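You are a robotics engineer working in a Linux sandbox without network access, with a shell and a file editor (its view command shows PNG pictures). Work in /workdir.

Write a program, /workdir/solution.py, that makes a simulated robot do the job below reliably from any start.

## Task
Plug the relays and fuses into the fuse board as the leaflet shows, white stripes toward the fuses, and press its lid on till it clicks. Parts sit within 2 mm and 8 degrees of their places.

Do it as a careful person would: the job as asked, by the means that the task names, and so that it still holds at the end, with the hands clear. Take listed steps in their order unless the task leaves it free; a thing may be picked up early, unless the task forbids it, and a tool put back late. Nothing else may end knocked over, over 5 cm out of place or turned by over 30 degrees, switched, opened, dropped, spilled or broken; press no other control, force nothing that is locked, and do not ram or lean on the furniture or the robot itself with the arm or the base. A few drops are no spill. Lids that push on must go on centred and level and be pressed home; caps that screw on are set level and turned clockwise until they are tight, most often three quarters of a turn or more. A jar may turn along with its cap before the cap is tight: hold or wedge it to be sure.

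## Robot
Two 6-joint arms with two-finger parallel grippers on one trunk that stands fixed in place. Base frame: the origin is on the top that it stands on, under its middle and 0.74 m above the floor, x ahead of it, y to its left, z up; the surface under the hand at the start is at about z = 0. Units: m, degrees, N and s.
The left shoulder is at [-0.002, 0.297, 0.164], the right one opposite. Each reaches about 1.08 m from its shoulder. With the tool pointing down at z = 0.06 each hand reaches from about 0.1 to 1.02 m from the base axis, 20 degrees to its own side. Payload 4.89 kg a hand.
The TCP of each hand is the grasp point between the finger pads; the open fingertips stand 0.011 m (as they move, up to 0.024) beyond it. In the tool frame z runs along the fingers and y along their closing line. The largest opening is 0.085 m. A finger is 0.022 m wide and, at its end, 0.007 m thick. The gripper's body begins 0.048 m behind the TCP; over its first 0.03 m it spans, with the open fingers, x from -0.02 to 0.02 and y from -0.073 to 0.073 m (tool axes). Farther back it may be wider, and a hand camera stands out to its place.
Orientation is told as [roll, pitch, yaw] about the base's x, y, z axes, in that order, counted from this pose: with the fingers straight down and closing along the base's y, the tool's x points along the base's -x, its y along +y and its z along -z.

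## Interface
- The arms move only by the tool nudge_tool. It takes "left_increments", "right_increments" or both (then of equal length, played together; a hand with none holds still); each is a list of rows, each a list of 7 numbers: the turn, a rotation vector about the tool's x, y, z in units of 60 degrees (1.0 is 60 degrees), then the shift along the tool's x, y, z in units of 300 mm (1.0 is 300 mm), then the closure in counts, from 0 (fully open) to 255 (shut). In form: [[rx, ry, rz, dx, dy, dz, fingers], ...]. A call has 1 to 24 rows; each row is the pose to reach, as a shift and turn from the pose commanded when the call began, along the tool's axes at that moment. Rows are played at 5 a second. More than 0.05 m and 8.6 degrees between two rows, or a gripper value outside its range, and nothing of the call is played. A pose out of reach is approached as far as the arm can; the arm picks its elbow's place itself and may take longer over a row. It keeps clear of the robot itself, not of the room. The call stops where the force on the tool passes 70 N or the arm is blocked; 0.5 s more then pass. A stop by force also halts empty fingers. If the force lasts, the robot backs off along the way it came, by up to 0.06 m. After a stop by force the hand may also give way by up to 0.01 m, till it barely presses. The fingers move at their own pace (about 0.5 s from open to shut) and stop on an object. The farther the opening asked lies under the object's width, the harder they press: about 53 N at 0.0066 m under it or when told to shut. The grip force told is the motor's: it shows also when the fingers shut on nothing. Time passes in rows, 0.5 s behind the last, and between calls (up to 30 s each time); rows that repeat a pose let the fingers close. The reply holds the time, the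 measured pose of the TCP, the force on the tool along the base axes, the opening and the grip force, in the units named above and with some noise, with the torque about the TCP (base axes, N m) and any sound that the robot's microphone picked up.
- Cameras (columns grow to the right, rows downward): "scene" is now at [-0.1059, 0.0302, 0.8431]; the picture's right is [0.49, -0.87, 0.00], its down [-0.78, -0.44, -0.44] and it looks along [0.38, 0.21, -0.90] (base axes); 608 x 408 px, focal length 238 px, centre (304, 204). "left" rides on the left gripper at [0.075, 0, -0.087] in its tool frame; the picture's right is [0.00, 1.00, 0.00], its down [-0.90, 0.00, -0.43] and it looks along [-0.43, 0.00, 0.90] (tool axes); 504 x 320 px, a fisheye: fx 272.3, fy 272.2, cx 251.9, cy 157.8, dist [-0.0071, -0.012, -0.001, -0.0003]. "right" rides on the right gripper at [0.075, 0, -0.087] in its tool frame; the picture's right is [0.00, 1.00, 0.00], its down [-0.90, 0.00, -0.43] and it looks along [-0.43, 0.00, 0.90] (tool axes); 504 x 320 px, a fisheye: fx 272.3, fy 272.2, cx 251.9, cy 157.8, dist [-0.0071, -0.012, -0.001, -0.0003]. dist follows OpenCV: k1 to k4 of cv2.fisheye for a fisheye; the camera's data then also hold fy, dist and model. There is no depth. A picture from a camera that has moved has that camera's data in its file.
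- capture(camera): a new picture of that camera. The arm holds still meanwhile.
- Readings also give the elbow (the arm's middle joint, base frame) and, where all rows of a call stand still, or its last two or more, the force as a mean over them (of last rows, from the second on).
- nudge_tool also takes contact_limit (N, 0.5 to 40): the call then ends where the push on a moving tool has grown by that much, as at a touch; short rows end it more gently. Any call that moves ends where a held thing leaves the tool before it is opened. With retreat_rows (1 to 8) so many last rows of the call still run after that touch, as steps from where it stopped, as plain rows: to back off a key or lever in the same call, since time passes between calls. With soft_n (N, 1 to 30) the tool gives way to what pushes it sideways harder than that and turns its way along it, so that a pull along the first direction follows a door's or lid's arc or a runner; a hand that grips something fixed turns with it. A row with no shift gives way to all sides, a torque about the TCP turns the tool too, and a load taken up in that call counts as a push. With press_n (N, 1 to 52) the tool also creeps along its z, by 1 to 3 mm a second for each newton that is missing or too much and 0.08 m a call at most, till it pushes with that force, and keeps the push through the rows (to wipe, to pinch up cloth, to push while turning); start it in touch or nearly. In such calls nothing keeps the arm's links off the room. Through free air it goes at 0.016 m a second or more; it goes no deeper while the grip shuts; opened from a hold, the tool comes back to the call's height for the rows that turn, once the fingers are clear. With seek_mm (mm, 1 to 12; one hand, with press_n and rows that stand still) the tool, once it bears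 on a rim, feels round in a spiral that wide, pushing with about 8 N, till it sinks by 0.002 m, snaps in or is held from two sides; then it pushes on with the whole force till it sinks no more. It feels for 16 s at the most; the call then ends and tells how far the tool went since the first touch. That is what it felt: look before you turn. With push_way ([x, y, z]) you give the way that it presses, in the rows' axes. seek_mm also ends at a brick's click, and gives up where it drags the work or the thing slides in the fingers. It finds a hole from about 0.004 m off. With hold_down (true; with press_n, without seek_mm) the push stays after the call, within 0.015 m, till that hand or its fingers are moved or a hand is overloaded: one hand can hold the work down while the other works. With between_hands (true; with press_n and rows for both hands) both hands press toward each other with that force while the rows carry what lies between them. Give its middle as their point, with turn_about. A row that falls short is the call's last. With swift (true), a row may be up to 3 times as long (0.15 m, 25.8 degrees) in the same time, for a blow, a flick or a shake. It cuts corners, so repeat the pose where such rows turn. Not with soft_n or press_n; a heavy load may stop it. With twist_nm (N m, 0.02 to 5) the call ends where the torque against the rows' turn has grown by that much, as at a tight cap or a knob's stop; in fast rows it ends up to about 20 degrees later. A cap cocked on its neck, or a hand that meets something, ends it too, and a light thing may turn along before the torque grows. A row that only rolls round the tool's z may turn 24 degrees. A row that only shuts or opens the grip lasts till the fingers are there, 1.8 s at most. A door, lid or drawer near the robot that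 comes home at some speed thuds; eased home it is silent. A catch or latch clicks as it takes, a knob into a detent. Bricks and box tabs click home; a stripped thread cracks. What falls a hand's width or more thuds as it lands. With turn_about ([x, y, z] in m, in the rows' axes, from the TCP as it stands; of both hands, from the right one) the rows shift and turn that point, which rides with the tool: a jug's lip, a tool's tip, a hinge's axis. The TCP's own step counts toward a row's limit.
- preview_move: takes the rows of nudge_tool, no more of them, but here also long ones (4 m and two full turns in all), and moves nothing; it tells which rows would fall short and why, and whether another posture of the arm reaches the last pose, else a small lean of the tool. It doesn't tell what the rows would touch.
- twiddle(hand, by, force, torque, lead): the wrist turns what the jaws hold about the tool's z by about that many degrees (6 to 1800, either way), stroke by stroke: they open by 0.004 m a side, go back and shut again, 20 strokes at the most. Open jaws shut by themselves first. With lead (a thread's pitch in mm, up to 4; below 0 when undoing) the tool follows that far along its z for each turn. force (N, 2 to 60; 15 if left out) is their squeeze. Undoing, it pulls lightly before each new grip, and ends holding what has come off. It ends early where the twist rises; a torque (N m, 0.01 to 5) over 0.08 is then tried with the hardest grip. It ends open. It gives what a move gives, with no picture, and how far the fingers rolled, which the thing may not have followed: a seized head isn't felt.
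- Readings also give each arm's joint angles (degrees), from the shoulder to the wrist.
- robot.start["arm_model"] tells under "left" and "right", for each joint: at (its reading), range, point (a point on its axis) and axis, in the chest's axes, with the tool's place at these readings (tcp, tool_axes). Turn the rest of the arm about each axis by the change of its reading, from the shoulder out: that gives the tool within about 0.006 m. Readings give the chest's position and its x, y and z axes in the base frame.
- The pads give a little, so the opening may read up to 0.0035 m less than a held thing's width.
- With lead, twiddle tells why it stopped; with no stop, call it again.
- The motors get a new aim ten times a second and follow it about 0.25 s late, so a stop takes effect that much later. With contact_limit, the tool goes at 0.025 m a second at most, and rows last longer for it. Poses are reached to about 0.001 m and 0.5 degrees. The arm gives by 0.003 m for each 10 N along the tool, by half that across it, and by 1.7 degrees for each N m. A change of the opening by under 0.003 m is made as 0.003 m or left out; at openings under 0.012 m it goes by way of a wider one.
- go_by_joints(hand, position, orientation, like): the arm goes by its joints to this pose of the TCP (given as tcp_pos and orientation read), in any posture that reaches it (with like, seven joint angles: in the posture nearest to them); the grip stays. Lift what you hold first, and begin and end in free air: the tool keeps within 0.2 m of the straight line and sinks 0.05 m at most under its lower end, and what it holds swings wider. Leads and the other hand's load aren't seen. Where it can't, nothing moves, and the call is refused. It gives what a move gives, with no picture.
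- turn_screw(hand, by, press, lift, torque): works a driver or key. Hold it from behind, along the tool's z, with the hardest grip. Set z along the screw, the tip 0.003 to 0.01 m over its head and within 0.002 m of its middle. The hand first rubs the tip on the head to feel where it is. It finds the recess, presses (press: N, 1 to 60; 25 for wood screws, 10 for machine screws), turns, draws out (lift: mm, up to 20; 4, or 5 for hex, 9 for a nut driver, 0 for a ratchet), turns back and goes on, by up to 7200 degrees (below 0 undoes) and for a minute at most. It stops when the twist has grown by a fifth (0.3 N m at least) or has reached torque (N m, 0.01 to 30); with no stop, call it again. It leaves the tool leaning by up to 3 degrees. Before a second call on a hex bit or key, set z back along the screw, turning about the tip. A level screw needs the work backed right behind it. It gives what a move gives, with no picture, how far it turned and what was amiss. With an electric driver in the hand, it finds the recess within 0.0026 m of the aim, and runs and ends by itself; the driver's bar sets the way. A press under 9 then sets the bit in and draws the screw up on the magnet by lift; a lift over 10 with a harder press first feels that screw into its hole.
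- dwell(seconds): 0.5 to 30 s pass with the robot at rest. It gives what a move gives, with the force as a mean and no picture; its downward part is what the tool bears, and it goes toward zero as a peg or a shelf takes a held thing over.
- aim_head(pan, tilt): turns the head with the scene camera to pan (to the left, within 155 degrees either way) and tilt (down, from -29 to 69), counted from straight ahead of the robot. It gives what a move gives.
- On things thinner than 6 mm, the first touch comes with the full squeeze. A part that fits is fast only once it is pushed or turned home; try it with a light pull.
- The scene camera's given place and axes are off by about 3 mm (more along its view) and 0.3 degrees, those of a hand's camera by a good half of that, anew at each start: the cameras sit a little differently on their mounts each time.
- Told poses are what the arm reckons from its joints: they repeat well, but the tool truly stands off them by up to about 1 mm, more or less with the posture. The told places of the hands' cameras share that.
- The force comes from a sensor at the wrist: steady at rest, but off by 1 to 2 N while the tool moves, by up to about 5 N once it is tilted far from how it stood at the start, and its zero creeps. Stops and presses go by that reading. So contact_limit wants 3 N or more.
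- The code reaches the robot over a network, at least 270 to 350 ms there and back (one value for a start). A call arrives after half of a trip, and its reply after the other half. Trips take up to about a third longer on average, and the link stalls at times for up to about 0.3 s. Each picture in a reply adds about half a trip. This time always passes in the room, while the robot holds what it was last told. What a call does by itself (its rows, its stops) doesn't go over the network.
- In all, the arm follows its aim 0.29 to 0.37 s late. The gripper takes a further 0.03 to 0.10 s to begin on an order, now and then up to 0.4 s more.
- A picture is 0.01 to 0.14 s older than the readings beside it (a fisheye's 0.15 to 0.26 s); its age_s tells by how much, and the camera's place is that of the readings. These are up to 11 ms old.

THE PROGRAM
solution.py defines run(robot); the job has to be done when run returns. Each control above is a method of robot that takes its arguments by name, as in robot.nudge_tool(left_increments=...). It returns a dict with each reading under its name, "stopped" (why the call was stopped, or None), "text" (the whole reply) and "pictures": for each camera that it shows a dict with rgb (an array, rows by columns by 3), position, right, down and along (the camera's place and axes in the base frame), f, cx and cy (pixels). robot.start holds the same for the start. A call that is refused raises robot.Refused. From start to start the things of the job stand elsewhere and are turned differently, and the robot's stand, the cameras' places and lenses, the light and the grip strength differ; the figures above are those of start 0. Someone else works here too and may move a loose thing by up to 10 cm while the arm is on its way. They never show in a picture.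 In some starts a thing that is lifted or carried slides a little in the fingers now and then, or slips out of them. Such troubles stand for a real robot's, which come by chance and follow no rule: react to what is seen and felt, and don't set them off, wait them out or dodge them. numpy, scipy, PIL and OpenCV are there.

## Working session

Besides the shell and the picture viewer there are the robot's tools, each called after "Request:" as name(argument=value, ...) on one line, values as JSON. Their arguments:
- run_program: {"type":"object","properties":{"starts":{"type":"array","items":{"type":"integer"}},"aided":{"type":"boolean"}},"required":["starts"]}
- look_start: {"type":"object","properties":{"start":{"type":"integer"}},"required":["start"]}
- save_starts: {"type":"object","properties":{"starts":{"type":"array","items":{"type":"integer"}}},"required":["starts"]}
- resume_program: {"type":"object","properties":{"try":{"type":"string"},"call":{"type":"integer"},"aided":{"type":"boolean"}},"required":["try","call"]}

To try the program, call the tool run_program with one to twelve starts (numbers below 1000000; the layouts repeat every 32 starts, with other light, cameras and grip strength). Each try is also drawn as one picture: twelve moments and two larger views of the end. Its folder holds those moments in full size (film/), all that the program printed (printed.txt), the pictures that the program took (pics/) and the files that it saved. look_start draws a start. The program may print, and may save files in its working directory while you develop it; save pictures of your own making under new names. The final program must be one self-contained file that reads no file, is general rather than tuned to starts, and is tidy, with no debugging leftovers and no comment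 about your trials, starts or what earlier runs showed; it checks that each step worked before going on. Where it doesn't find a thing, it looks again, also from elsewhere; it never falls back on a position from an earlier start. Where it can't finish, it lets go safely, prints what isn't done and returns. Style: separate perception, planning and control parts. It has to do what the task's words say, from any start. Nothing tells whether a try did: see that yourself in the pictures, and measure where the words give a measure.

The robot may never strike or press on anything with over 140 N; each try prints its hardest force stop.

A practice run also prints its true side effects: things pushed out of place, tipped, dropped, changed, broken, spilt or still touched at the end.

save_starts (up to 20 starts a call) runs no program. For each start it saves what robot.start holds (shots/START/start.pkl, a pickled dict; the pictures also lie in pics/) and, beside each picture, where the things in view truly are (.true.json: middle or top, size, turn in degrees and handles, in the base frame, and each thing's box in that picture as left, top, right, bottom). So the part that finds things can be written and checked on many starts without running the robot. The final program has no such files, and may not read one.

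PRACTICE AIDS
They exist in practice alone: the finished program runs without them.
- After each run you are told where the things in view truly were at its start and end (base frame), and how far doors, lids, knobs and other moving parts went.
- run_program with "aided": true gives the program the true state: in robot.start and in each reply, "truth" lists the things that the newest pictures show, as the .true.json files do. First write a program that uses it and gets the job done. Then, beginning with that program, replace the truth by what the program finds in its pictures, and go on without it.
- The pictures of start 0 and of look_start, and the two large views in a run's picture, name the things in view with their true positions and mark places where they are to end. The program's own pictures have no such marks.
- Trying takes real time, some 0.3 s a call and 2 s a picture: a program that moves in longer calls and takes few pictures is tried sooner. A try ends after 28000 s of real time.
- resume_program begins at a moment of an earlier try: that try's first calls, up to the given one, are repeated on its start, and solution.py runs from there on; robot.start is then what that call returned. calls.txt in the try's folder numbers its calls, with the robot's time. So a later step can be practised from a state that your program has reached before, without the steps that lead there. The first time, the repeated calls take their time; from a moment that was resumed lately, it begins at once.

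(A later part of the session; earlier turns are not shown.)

Request:
run_program(starts=[52,53,54,55,56,57,58,59,60,61,62,63])

```text
start 52: the program ran to its end; ended at 562 s after 315 calls; force stops 0; side effects: none; picture: runs/045_start52/film.png
truly, at the start (base frame, m): large yellow fuse middle [0.19, -0.237, 0.022], turned -109.0 degrees; large red fuse middle [0.146, -0.181, 0.022], turned -109.0 degrees; large green fuse middle [0.165, -0.309, 0.022], turned -109.0 degrees; large orange fuse middle [0.133, -0.217, 0.022], turned -109.0 degrees; small yellow fuse middle [0.177, -0.273, 0.021], turned -109.0 degrees; small blue fuse middle [0.202, -0.201, 0.021], turned -109.0 degrees; black relay middle [0.006, 0.165, 0.026], turned -107.0 degrees; grey relay middle [0.081, 0.204, 0.026], turned -107.0 degrees; green relay middle [0.024, 0.222, 0.026], turned -107.0 degrees; black relay middle [0.064, 0.147, 0.026], turned -107.0 degrees; clear lid middle [0.225, 0.263, 0.032], turned -88.0 degrees; fuse board leaflet middle [0.408, -0.093, 0.133], turned -87.0 degrees; fuse block middle [0.155, -0.245, 0.009], turned -109.0 degrees
truly, at the end (base frame, m): large blue fuse middle [0.157, 0.072, 0.044], turned -90.0 degrees; large yellow fuse middle [0.157, 0.049, 0.045], turned -90.0 degrees; large red fuse middle [0.157, 0.026, 0.045], turned -90.0 degrees; large green fuse middle [0.157, 0.003, 0.044], turned -90.0 degrees; large orange fuse middle [0.157, -0.02, 0.045], turned -90.0 degrees; small yellow fuse middle [0.157, -0.041, 0.043], turned -90.0 degrees; small red fuse middle [0.157, -0.06, 0.043], turned -90.0 degrees; small blue fuse middle [0.157, -0.079, 0.043], turned -90.0 degrees; black relay middle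 [0.207, 0.066, 0.048], turned -90.0 degrees; grey relay middle [0.207, 0.022, 0.048], turned -90.0 degrees; green relay middle [0.207, -0.022, 0.048], turned -90.0 degrees; black relay middle [0.207, -0.066, 0.048], turned -90.0 degrees; clear lid middle [0.18, 0.0, 0.064], turned -90.0 degrees

start 53: the program ran to its end; ended at 531 s after 326 calls; force stops 0; side effects: none; picture: runs/045_start53/film.png
truly, at the start (base frame, m): large blue fuse middle [0.127, -0.253, 0.022], turned -81.0 degrees; large yellow fuse middle [0.18, -0.207, 0.022], turned -81.0 degrees; large red fuse middle [0.115, -0.178, 0.022], turned -81.0 degrees; large green fuse middle [0.192, -0.282, 0.022], turned -81.0 degrees; large orange fuse middle [0.121, -0.215, 0.022], turned -81.0 degrees; small yellow fuse middle [0.186, -0.244, 0.021], turned -81.0 degrees; small red fuse middle [0.132, -0.291, 0.021], turned -81.0 degrees; small blue fuse middle [0.175, -0.169, 0.021], turned -81.0 degrees; black relay middle [0.009, 0.105, 0.026], turned -92.0 degrees; grey relay middle [0.071, 0.163, 0.026], turned -92.0 degrees; green relay middle [0.011, 0.165, 0.026], turned -92.0 degrees; black relay middle [0.069, 0.103, 0.026], turned -92.0 degrees; clear lid middle [0.219, 0.238, 0.032], turned -81.0 degrees; fuse board leaflet middle [0.431, 0.133, 0.133], turned -94.0 degrees; fuse block middle [0.153, -0.23, 0.009], turned -81.0 degrees
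truly, at the end (base frame, m): large blue fuse middle [0.157, 0.072, 0.045], turned -90.0 degrees; large yellow fuse middle [0.157, 0.049, 0.045], turned -90.0 degrees; large red fuse middle [0.157, 0.026, 0.045], turned -90.0 degrees; large green fuse middle [0.157, 0.003, 0.044], turned -90.0 degrees; large orange fuse middle [0.157, -0.02, 0.045], turned -90.0 degrees; small yellow fuse middle [0.157, -0.041, 0.043], turned -90.0 degrees; small red fuse middle [0.157, -0.06, 0.043], turned -90.0 degrees; small blue fuse middle [0.157, -0.079, 0.043], turned -90.0 degrees; black relay middle [0.207, 0.066, 0.048], turned -90.0 degrees; grey relay middle [0.207, 0.022, 0.048], turned -90.0 degrees; green relay middle [0.207, -0.022, 0.048], turned -90.0 degrees; black relay middle [0.207, -0.066, 0.048], turned -90.0 degrees; clear lid middle [0.18, 0.0, 0.064], turned -90.0 degrees

start 54: the program ran to its end; ended at 540 s after 313 calls; force stops 0; side effects: none; picture: runs/045_start54/film.png
truly, at the start (base frame, m): large blue fuse middle [0.045, -0.232, 0.022], turned -64.0 degrees; large yellow fuse middle [0.082, -0.172, 0.022], turned -64.0 degrees; large red fuse middle [0.011, -0.164, 0.022], turned -64.0 degrees; large green fuse middle [0.116, -0.24, 0.022], turned -64.0 degrees; small yellow fuse middle [0.099, -0.206, 0.021], turned -64.0 degrees; small red fuse middle [0.062, -0.266, 0.021], turned -64.0 degrees; small blue fuse middle [0.065, -0.138, 0.021], turned -64.0 degrees; black relay middle [0.06, 0.096, 0.026], turned -89.0 degrees; grey relay middle [0.119, 0.157, 0.026], turned -89.0 degrees; green relay middle [0.059, 0.156, 0.026], turned -89.0 degrees; black relay middle [0.12, 0.097, 0.026], turned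 -89.0 degrees; clear lid middle [0.259, 0.241, 0.032], turned -90.0 degrees; fuse board leaflet middle [0.415, -0.154, 0.133], turned -111.0 degrees; relay block middle [0.09, 0.127, 0.009], turned -89.0 degrees; fuse block middle [0.064, -0.202, 0.009], turned -64.0 degrees
truly, at the end (base frame, m): large blue fuse middle [0.157, 0.022, 0.045], turned -90.0 degrees; large yellow fuse middle [0.157, -0.001, 0.045], turned -90.0 degrees; large red fuse middle [0.157, -0.024, 0.045], turned -90.0 degrees; large green fuse middle [0.157, -0.047, 0.044], turned -90.0 degrees; large orange fuse middle [0.157, -0.07, 0.045], turned -90.0 degrees; small yellow fuse middle [0.157, -0.091, 0.043], turned -90.0 degrees; small red fuse middle [0.157, -0.11, 0.043], turned -90.0 degrees; small blue fuse middle [0.157, -0.129, 0.043], turned -90.0 degrees; black relay middle [0.207, 0.016, 0.048], turned -90.0 degrees; grey relay middle [0.207, -0.028, 0.048], turned -90.0 degrees; green relay middle [0.207, -0.072, 0.048], turned -90.0 degrees; black relay middle [0.207, -0.116, 0.048], turned -90.0 degrees; clear lid middle [0.18, -0.05, 0.064], turned -90.0 degrees

start 55: the program ran to its end; ended at 551 s after 311 calls; force stops 0; side effects: none; picture: runs/045_start55/film.png
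truly, at the start (base frame, m): large blue fuse middle [0.193, -0.281, 0.022], turned -96.0 degrees; large yellow fuse middle [0.256, -0.25, 0.022], turned -96.0 degrees; large red fuse middle [0.201, -0.206, 0.022], turned -96.0 degrees; large green fuse middle [0.248, -0.326, 0.022], turned -96.0 degrees; large orange fuse middle [0.197, -0.244, 0.022], turned -96.0 degrees; small yellow fuse middle [0.252, -0.288, 0.021], turned -96.0 degrees; small red fuse middle [0.189, -0.319, 0.021], turned -96.0 degrees; small blue fuse middle [0.26, -0.212, 0.021], turned -96.0 degrees; black relay middle [0.015, 0.208, 0.026], turned -102.0 degrees; grey relay middle [0.087, 0.254, 0.026], turned -102.0 degrees; black relay middle [0.074, 0.195, 0.026], turned -102.0 degrees; clear lid middle [0.25, 0.287, 0.032], turned -76.0 degrees; fuse board leaflet middle [0.466, -0.034, 0.133], turned -97.0 degrees; fuse block middle [0.224, -0.266, 0.009], turned -96.0 degrees
truly, at the end (base frame, m): large blue fuse middle [0.157, 0.072, 0.045], turned -90.0 degrees; large yellow fuse middle [0.157, 0.049, 0.045], turned -90.0 degrees; large red fuse middle [0.157, 0.026, 0.045], turned -90.0 degrees; large green fuse middle [0.157, 0.003, 0.044], turned -90.0 degrees; large orange fuse middle [0.157, -0.02, 0.044], turned -90.0 degrees; small yellow fuse middle [0.157, -0.041, 0.043], turned -90.0 degrees; small red fuse middle [0.157, -0.06, 0.043], turned -90.0 degrees; small blue fuse middle [0.157, -0.079, 0.043], turned -90.0 degrees; black relay middle [0.207, 0.066, 0.048], turned -90.0 degrees; grey relay middle [0.207, 0.022, 0.048], turned -90.0 degrees; green relay middle [0.207, -0.022, 0.048], turned -90.0 degrees; black relay middle [0.207, -0.066, 0.048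], turned -90.0 degrees; clear lid middle [0.18, 0.0, 0.064], turned -90.0 degrees

start 56: the program ran to its end; ended at 557 s after 331 calls; force stops 0; side effects: none; picture: runs/045_start56/film.png
truly, at the start (base frame, m): large blue fuse middle [0.159, -0.276, 0.022], turned -66.0 degrees; large yellow fuse middle [0.198, -0.216, 0.022], turned -66.0 degrees; large red fuse middle [0.127, -0.206, 0.022], turned -66.0 degrees; large green fuse middle [0.229, -0.286, 0.022], turned -66.0 degrees; large orange fuse middle [0.143, -0.241, 0.022], turned -66.0 degrees; small yellow fuse middle [0.213, -0.251, 0.021], turned -66.0 degrees; small red fuse middle [0.174, -0.31, 0.021], turned -66.0 degrees; small blue fuse middle [0.182, -0.182, 0.021], turned -66.0 degrees; black relay middle [0.015, 0.097, 0.026], turned -92.0 degrees; grey relay middle [0.077, 0.155, 0.026], turned -92.0 degrees; green relay middle [0.017, 0.157, 0.026], turned -92.0 degrees; black relay middle [0.075, 0.095, 0.026], turned -92.0 degrees; clear lid middle [0.238, 0.275, 0.032], turned -92.0 degrees; fuse board leaflet middle [0.504, 0.08, 0.133], turned -86.0 degrees; fuse block middle [0.178, -0.246, 0.009], turned -66.0 degrees
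truly, at the end (base frame, m): large blue fuse middle [0.157, 0.072, 0.044], turned -90.0 degrees; large yellow fuse middle [0.157, 0.049, 0.045], turned -90.0 degrees; large red fuse middle [0.157, 0.026, 0.044], turned -90.0 degrees; large green fuse middle [0.157, 0.003, 0.044], turned -90.0 degrees; large orange fuse middle [0.157, -0.02, 0.044], turned -90.0 degrees; small yellow fuse middle [0.157, -0.041, 0.043], turned -90.0 degrees; small red fuse middle [0.157, -0.06, 0.043], turned -90.0 degrees; small blue fuse middle [0.157, -0.079, 0.043], turned -90.0 degrees; black relay middle [0.207, 0.066, 0.048], turned -90.0 degrees; grey relay middle [0.207, 0.022, 0.048], turned -90.0 degrees; green relay middle [0.207, -0.022, 0.048], turned -90.0 degrees; black relay middle [0.207, -0.066, 0.048], turned -90.0 degrees; clear lid middle [0.18, 0.0, 0.064], turned -90.0 degrees

start 57: the program ran to its end; ended at 543 s after 315 calls; force stops 0; side effects: none; picture: runs/045_start57/film.png
truly, at the start (base frame, m): large blue fuse middle [0.08, -0.25, 0.022], turned -67.0 degrees; large yellow fuse middle [0.121, -0.191, 0.022], turned -67.0 degrees; large red fuse middle [0.051, -0.179, 0.022], turned -67.0 degrees; large green fuse middle [0.15, -0.262, 0.022], turned -67.0 degrees; large orange fuse middle [0.066, -0.214, 0.022], turned -67.0 degrees; small yellow fuse middle [0.136, -0.227, 0.021], turned -67.0 degrees; small red fuse middle [0.095, -0.285, 0.021], turned -67.0 degrees; small blue fuse middle [0.107, -0.156, 0.021], turned -67.0 degrees; black relay middle [0.024, 0.235, 0.026], turned -109.0 degrees; grey relay middle [0.1, 0.273, 0.026], turned -109.0 degrees; green relay middle [0.044, 0.292, 0.026],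 turned -109.0 degrees; black relay middle [0.081, 0.216, 0.026], turned -109.0 degrees; clear lid middle [0.249, 0.236, 0.032], turned -93.0 degrees; fuse board leaflet middle [0.443, 0.098, 0.133], turned -86.0 degrees; fuse block middle [0.101, -0.221, 0.009], turned -67.0 degrees
truly, at the end (base frame, m): large blue fuse middle [0.157, 0.072, 0.045], turned -90.0 degrees; large yellow fuse middle [0.157, 0.049, 0.044], turned -90.0 degrees; large red fuse middle [0.157, 0.026, 0.045], turned -90.0 degrees; large green fuse middle [0.157, 0.003, 0.044], turned -90.0 degrees; large orange fuse middle [0.157, -0.02, 0.044], turned -90.0 degrees; small yellow fuse middle [0.157, -0.041, 0.043], turned -90.0 degrees; small red fuse middle [0.157, -0.06, 0.043], turned -90.0 degrees; small blue fuse middle [0.157, -0.079, 0.043], turned -90.0 degrees; black relay middle [0.207, 0.066, 0.048], turned -90.0 degrees; grey relay middle [0.207, 0.022, 0.048], turned -90.0 degrees; green relay middle [0.207, -0.022, 0.048], turned -90.0 degrees; black relay middle [0.207, -0.066, 0.048], turned -90.0 degrees; clear lid middle [0.18, 0.0, 0.064], turned -90.0 degrees

start 58: the program ran to its end; ended at 540 s after 326 calls; force stops 0; side effects: none; picture: runs/045_start58/film.png
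truly, at the start (base frame, m): large blue fuse middle [0.181, -0.265, 0.022], turned -70.0 degrees; large yellow fuse middle [0.224, -0.209, 0.022], turned -70.0 degrees; large red fuse middle [0.154, -0.194, 0.022], turned -70.0 degrees; large green fuse middle [0.25, -0.28, 0.022], turned -70.0 degrees; large orange fuse middle [0.167, -0.23, 0.022], turned -70.0 degrees; small yellow fuse middle [0.237, -0.244, 0.021], turned -70.0 degrees; small red fuse middle [0.194, -0.301, 0.021], turned -70.0 degrees; small blue fuse middle [0.21, -0.173, 0.021], turned -70.0 degrees; black relay middle [0.008, 0.098, 0.026], turned -99.0 degrees; grey relay middle [0.077, 0.148, 0.026], turned -99.0 degrees; green relay middle [0.018, 0.157, 0.026], turned -99.0 degrees; black relay middle [0.068, 0.089, 0.026], turned -99.0 degrees; clear lid middle [0.29, 0.287, 0.032], turned -73.0 degrees; fuse board leaflet middle [0.401, -0.073, 0.133], turned -91.0 degrees; fuse block middle [0.202, -0.237, 0.009], turned -70.0 degrees
truly, at the end (base frame, m): large blue fuse middle [0.157, 0.072, 0.045], turned -90.0 degrees; large yellow fuse middle [0.157, 0.049, 0.044], turned -90.0 degrees; large red fuse middle [0.157, 0.026, 0.045], turned -90.0 degrees; large green fuse middle [0.157, 0.003, 0.044], turned -90.0 degrees; large orange fuse middle [0.157, -0.02, 0.044], turned -90.0 degrees; small yellow fuse middle [0.157, -0.041, 0.043], turned -90.0 degrees; small red fuse middle [0.157, -0.06, 0.043], turned -90.0 degrees; small blue fuse middle [0.157, -0.079, 0.043], turned -90.0 degrees; black relay middle [0.207, 0.066, 0.048], turned -90.0 degrees; grey relay middle [0.207, 0.022, 0.048], turned -90.0 degrees; green relay middle [0.207, -0.022, 0.048], turned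 -90.0 degrees; black relay middle [0.207, -0.066, 0.048], turned -90.0 degrees; clear lid middle [0.18, 0.0, 0.064], turned -90.0 degrees

start 59: the program ran to its end; ended at 550 s after 315 calls; force stops 0; side effects: none; picture: runs/045_start59/film.png
truly, at the start (base frame, m): large blue fuse middle [0.099, -0.256, 0.022], turned -98.0 degrees; large yellow fuse middle [0.164, -0.227, 0.022], turned -98.0 degrees; large red fuse middle [0.11, -0.181, 0.022], turned -98.0 degrees; large green fuse middle [0.152, -0.302, 0.022], turned -98.0 degrees; large orange fuse middle [0.104, -0.218, 0.022], turned -98.0 degrees; small yellow fuse middle [0.158, -0.265, 0.021], turned -98.0 degrees; small red fuse middle [0.093, -0.293, 0.021], turned -98.0 degrees; small blue fuse middle [0.169, -0.189, 0.021], turned -98.0 degrees; black relay middle [0.07, 0.112, 0.026], turned -57.0 degrees; grey relay middle [0.088, 0.195, 0.026], turned -57.0 degrees; green relay middle [0.038, 0.163, 0.026], turned -57.0 degrees; black relay middle [0.12, 0.145, 0.026], turned -57.0 degrees; clear lid middle [0.233, 0.234, 0.032], turned -89.0 degrees; fuse board leaflet middle [0.434, 0.13, 0.133], turned -97.0 degrees; fuse block middle [0.131, -0.241, 0.009], turned -98.0 degrees
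truly, at the end (base frame, m): large blue fuse middle [0.157, 0.072, 0.044], turned -90.0 degrees; large yellow fuse middle [0.157, 0.049, 0.045], turned -90.0 degrees; large red fuse middle [0.157, 0.026, 0.044], turned -90.0 degrees; large green fuse middle [0.157, 0.003, 0.044], turned -90.0 degrees; large orange fuse middle [0.157, -0.02, 0.045], turned -90.0 degrees; small yellow fuse middle [0.157, -0.041, 0.044], turned -90.0 degrees; small red fuse middle [0.157, -0.06, 0.043], turned -90.0 degrees; small blue fuse middle [0.157, -0.079, 0.043], turned -90.0 degrees; black relay middle [0.207, 0.066, 0.048], turned -90.0 degrees; grey relay middle [0.207, 0.022, 0.048], turned -90.0 degrees; green relay middle [0.207, -0.022, 0.048], turned -90.0 degrees; black relay middle [0.207, -0.066, 0.048], turned -90.0 degrees; clear lid middle [0.18, 0.0, 0.064], turned -90.0 degrees

start 60: the program ran to its end; ended at 567 s after 318 calls; force stops 0; side effects: none; picture: runs/045_start60/film.png
truly, at the start (base frame, m): large blue fuse middle [0.2, -0.292, 0.022], turned -67.0 degrees; large yellow fuse middle [0.24, -0.233, 0.022], turned -67.0 degrees; large red fuse middle [0.17, -0.222, 0.022], turned -67.0 degrees; large green fuse middle [0.27, -0.303, 0.022], turned -67.0 degrees; large orange fuse middle [0.185, -0.257, 0.022], turned -67.0 degrees; small yellow fuse middle [0.255, -0.268, 0.021], turned -67.0 degrees; small red fuse middle [0.215, -0.327, 0.021], turned -67.0 degrees; small blue fuse middle [0.225, -0.198, 0.021], turned -67.0 degrees; black relay middle [0.066, 0.153, 0.026], turned -78.0 degrees; grey relay middle [0.111, 0.224, 0.026], turned -78.0 degrees; green relay middle [0.053, 0.211, 0.026], turned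 -78.0 degrees; black relay middle [0.124, 0.165, 0.026], turned -78.0 degrees; clear lid middle [0.234, 0.249, 0.032], turned -89.0 degrees; fuse board leaflet middle [0.46, -0.033, 0.133], turned -104.0 degrees; fuse block middle [0.22, -0.263, 0.009], turned -67.0 degrees
truly, at the end (base frame, m): large blue fuse middle [0.157, 0.072, 0.045], turned -90.0 degrees; large yellow fuse middle [0.157, 0.049, 0.045], turned -90.0 degrees; large red fuse middle [0.157, 0.026, 0.044], turned -90.0 degrees; large green fuse middle [0.157, 0.003, 0.044], turned -90.0 degrees; large orange fuse middle [0.157, -0.02, 0.044], turned -90.0 degrees; small yellow fuse middle [0.157, -0.041, 0.043], turned -90.0 degrees; small red fuse middle [0.157, -0.06, 0.043], turned -90.0 degrees; small blue fuse middle [0.157, -0.079, 0.043], turned -90.0 degrees; black relay middle [0.207, 0.066, 0.048], turned -90.0 degrees; grey relay middle [0.207, 0.022, 0.048], turned -90.0 degrees; green relay middle [0.207, -0.022, 0.048], turned -90.0 degrees; black relay middle [0.207, -0.066, 0.048], turned -90.0 degrees; clear lid middle [0.18, 0.0, 0.064], turned -90.0 degrees

start 61: the program ran to its end; ended at 534 s after 325 calls; force stops 0; side effects: none; picture: runs/045_start61/film.png
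truly, at the start (base frame, m): large blue fuse middle [0.018, -0.199, 0.022], turned -77.0 degrees; large yellow fuse middle [0.068, -0.148, 0.022], turned -77.0 degrees; large red fuse middle [0.001, -0.124, 0.022], turned -77.0 degrees; large green fuse middle [0.085, -0.222, 0.022], turned -77.0 degrees; large orange fuse middle [0.009, -0.162, 0.022], turned -77.0 degrees; black relay middle [0.077, 0.11, 0.026], turned -53.0 degrees; grey relay middle [0.089, 0.194, 0.026], turned -53.0 degrees; green relay middle [0.041, 0.159, 0.026], turned -53.0 degrees; black relay middle [0.125, 0.146, 0.026], turned -53.0 degrees; clear lid middle [0.242, 0.294, 0.032], turned -86.0 degrees; fuse board leaflet middle [0.442, 0.012, 0.133], turned -86.0 degrees
truly, at the end (base frame, m): large blue fuse middle [0.157, 0.072, 0.044], turned -90.0 degrees; large yellow fuse middle [0.157, 0.049, 0.044], turned -90.0 degrees; large red fuse middle [0.157, 0.026, 0.044], turned -90.0 degrees; large green fuse middle [0.157, 0.003, 0.045], turned -90.0 degrees; large orange fuse middle [0.157, -0.02, 0.045], turned -90.0 degrees; small yellow fuse middle [0.157, -0.041, 0.043], turned -90.0 degrees; small red fuse middle [0.157, -0.06, 0.043], turned -90.0 degrees; small blue fuse middle [0.157, -0.079, 0.043], turned -90.0 degrees; black relay middle [0.207, 0.066, 0.048], turned -90.0 degrees; grey relay middle [0.207, 0.022, 0.048], turned -90.0 degrees; green relay middle [0.207, -0.022, 0.048], turned -90.0 degrees; black relay middle [0.207, -0.066, 0.048], turned -90.0 degrees; clear lid middle [0.18, 0.0, 0.064], turned -90.0 degrees

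start 62: the program ran to its end; ended at 570 s after 341 calls; force stops 0; side effects: none; picture: runs/045_start62/film.png
truly, at the start (base frame, m): large blue fuse middle [0.165, -0.298, 0.022], turned -97.0 degrees; large yellow fuse middle [0.229, -0.267, 0.022], turned -97.0 degrees; large red fuse middle [0.174, -0.222, 0.022], turned -97.0 degrees; large green fuse middle [0.22, -0.342, 0.022], turned -97.0 degrees; large orange fuse middle [0.169, -0.26, 0.022], turned -97.0 degrees; small yellow fuse middle [0.224, -0.305, 0.021], turned -97.0 degrees; small red fuse middle [0.16, -0.335, 0.021], turned -97.0 degrees; small blue fuse middle [0.233, -0.229, 0.021], turned -97.0 degrees; black relay middle [0.045, 0.242, 0.026], turned -123.0 degrees; grey relay middle [0.128, 0.259, 0.026], turned -123.0 degrees; green relay middle [0.078, 0.292, 0.026], turned -123.0 degrees; black relay middle [0.095, 0.209, 0.026], turned -123.0 degrees; clear lid middle [0.304, 0.242, 0.032], turned -63.0 degrees; fuse board leaflet middle [0.444, -0.112, 0.133], turned -76.0 degrees; fuse block middle [0.197, -0.282, 0.009], turned -97.0 degrees
truly, at the end (base frame, m): large blue fuse middle [0.157, 0.072, 0.045], turned -90.0 degrees; large yellow fuse middle [0.157, 0.049, 0.045], turned -90.0 degrees; large red fuse middle [0.157, 0.026, 0.044], turned -90.0 degrees; large green fuse middle [0.157, 0.003, 0.044], turned -90.0 degrees; large orange fuse middle [0.157, -0.02, 0.045], turned -90.0 degrees; small yellow fuse middle [0.157, -0.041, 0.043], turned -90.0 degrees; small red fuse middle [0.157, -0.06, 0.043], turned -90.0 degrees; small blue fuse middle [0.157, -0.079, 0.043], turned -90.0 degrees; black relay middle [0.207, 0.066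, 0.048], turned -90.0 degrees; grey relay middle [0.207, 0.022, 0.048], turned -90.0 degrees; green relay middle [0.207, -0.022, 0.048], turned -90.0 degrees; black relay middle [0.207, -0.066, 0.048], turned -90.0 degrees; clear lid middle [0.18, 0.0, 0.064], turned -90.0 degrees

start 63: the program ran to its end; ended at 559 s after 311 calls; force stops 0; side effects: none; picture: runs/045_start63/film.png
truly, at the start (base frame, m): large blue fuse middle [0.193, -0.271, 0.022], turned -61.0 degrees; large yellow fuse middle [0.227, -0.208, 0.022], turned -61.0 degrees; large red fuse middle [0.156, -0.204, 0.022], turned -61.0 degrees; large green fuse middle [0.264, -0.274, 0.022], turned -61.0 degrees; large orange fuse middle [0.175, -0.238, 0.022], turned -61.0 degrees; small yellow fuse middle [0.246, -0.241, 0.021], turned -61.0 degrees; small red fuse middle [0.212, -0.304, 0.021], turned -61.0 degrees; small blue fuse middle [0.208, -0.175, 0.021], turned -61.0 degrees; black relay middle [0.079, 0.204, 0.026], turned -59.0 degrees; grey relay middle [0.1, 0.286, 0.026], turned -59.0 degrees; green relay middle [0.049, 0.255, 0.026], turned -59.0 degrees; black relay middle [0.131, 0.235, 0.026], turned -59.0 degrees; clear lid middle [0.263, 0.254, 0.032], turned -100.0 degrees; fuse board leaflet middle [0.504, -0.025, 0.133], turned -93.0 degrees; fuse block middle [0.21, -0.239, 0.009], turned -61.0 degrees
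truly, at the end (base frame, m): large blue fuse middle [0.157, 0.072, 0.044], turned -90.0 degrees; large yellow fuse middle [0.157, 0.049, 0.044], turned -90.0 degrees; large red fuse middle [0.157, 0.026, 0.045], turned -90.0 degrees; large green fuse middle [0.157, 0.003, 0.045], turned -90.0 degrees; large orange fuse middle [0.157, -0.02, 0.045], turned -90.0 degrees; small yellow fuse middle [0.157, -0.041, 0.043], turned -90.0 degrees; small red fuse middle [0.157, -0.06, 0.043], turned -90.0 degrees; small blue fuse middle [0.157, -0.079, 0.043], turned -90.0 degrees; black relay middle [0.207, 0.066, 0.048], turned -90.0 degrees; grey relay middle [0.207, 0.022, 0.048], turned -90.0 degrees; green relay middle [0.207, -0.022, 0.048], turned -90.0 degrees; black relay middle [0.207, -0.066, 0.048], turned -90.0 degrees; clear lid middle [0.18, 0.0, 0.064], turned -90.0 degrees
```

```bash
cd /workdir && cmp solution.py final_v4.py && echo same && ls runs/045_start52 runs/045_start52/film | head -40; for d in runs/045_*; do echo "$d printed=[$(cat $d/printed.txt 2>/dev/null | head -3)] aim_head=$(grep -c aim_head $d/calls.txt) calls=$(wc -l < $d/calls.txt)"; done; head -5 runs/045_start62/calls.txt | cut -c1-200; tail -3 runs/045_start62/calls.txt | cut -c1-200
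```

```text
same
runs/045_start52:
calls.txt
film
film.png
pics
printed.txt
solution.py

runs/045_start52/film:
00_0s.png
01_27s.png
02_61s.png
03_87s.png
04_113s.png
05_143s.png
06_198s.png
07_246s.png
08_307s.png
09_380s.png
10_502s.png
11_562s.png
runs/045_start52 printed=[] aim_head=3 calls=315
runs/045_start53 printed=[] aim_head=3 calls=326
runs/045_start54 printed=[] aim_head=3 calls=313
runs/045_start55 printed=[] aim_head=3 calls=311
runs/045_start56 printed=[] aim_head=3 calls=331
runs/045_start57 printed=[] aim_head=3 calls=315
runs/045_start58 printed=[] aim_head=3 calls=326
runs/045_start59 printed=[] aim_head=3 calls=315
runs/045_start60 printed=[] aim_head=3 calls=318
runs/045_start61 printed=[] aim_head=3 calls=325
runs/045_start62 printed=[] aim_head=3 calls=341
runs/045_start63 printed=[] aim_head=3 calls=311
1 1.9 s nudge_tool
2 7.4 s nudge_tool
3 9.3 s nudge_tool
4 15.1 s nudge_tool
5 16.5 s nudge_tool
339 560.0 s preview_move
340 564.2 s nudge_tool
341 569.5 s nudge_tool
```

View /workdir/runs/045_start62/film.png

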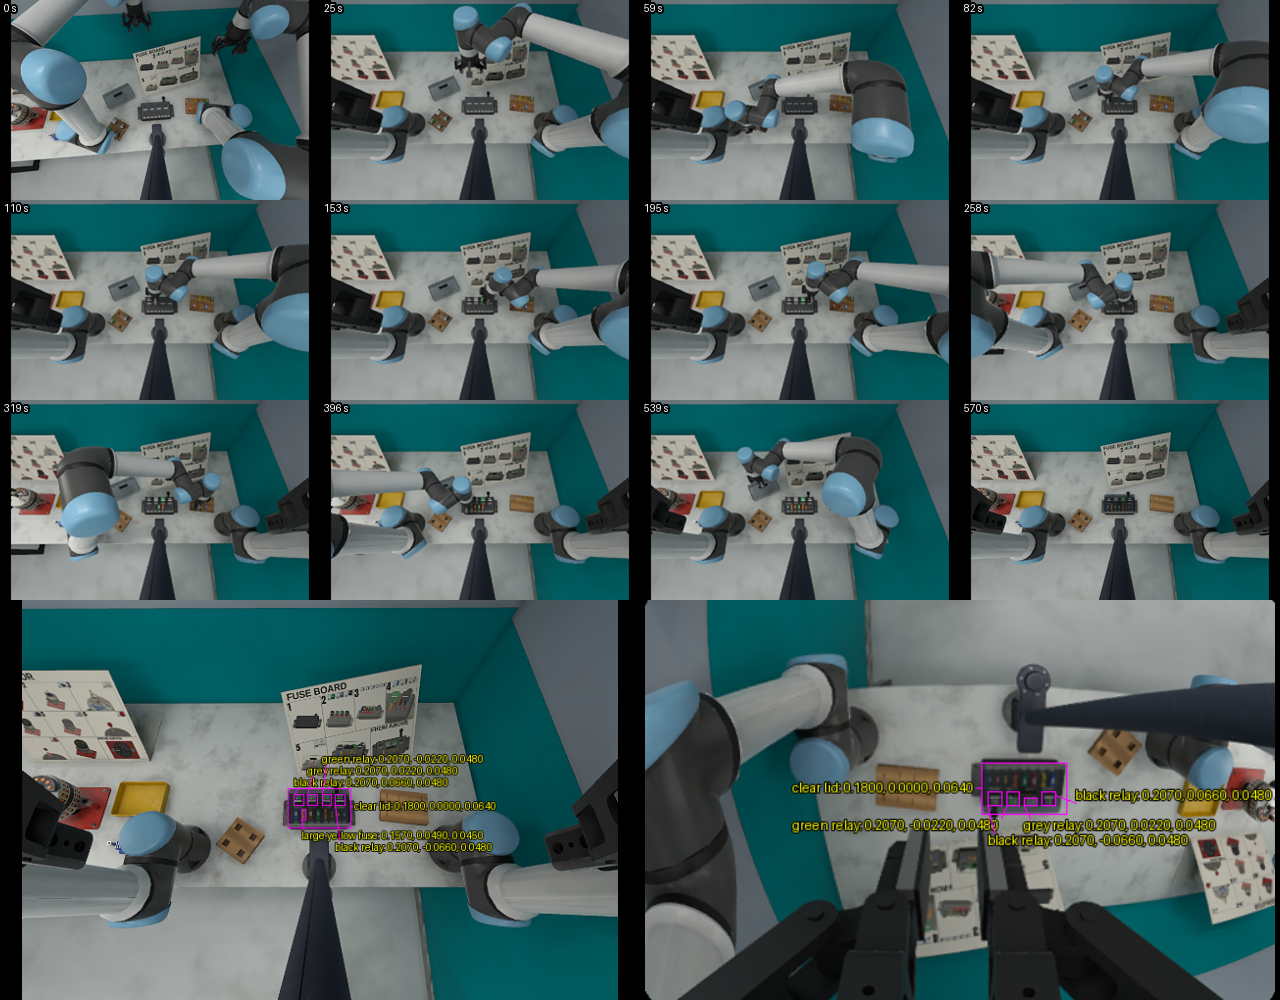

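```bash
cd /workdir && ls runs/045_start62/pics | grep png | tail -12 && python - <<'PY'
import glob, cv2, numpy as np
tiles=[]
for d in sorted(glob.glob('runs/045_*')):
    pics=sorted(glob.glob(d+'/pics/*.png'))
    left=[p for p in pics if p.endswith('left.png')]
    im=cv2.imread(left[-1]); 
    cv2.putText(im,d[-2:],(6,22),cv2.FONT_HERSHEY_SIMPLEX,0.7,(0,255,255),2)
    tiles.append(im)
cv2.imwrite('tmp/ends045.png',np.vstack([np.hstack(tiles[i:i+3]) for i in range(0,12,3)]))
PY
```

```text
316_left.png
322_left.png
331_left.png
335_left.png
341_left.png
350_left.png
355_scene.png
360_right.png
363_right.png
368_right.png
375_right.png
383_right.png
```

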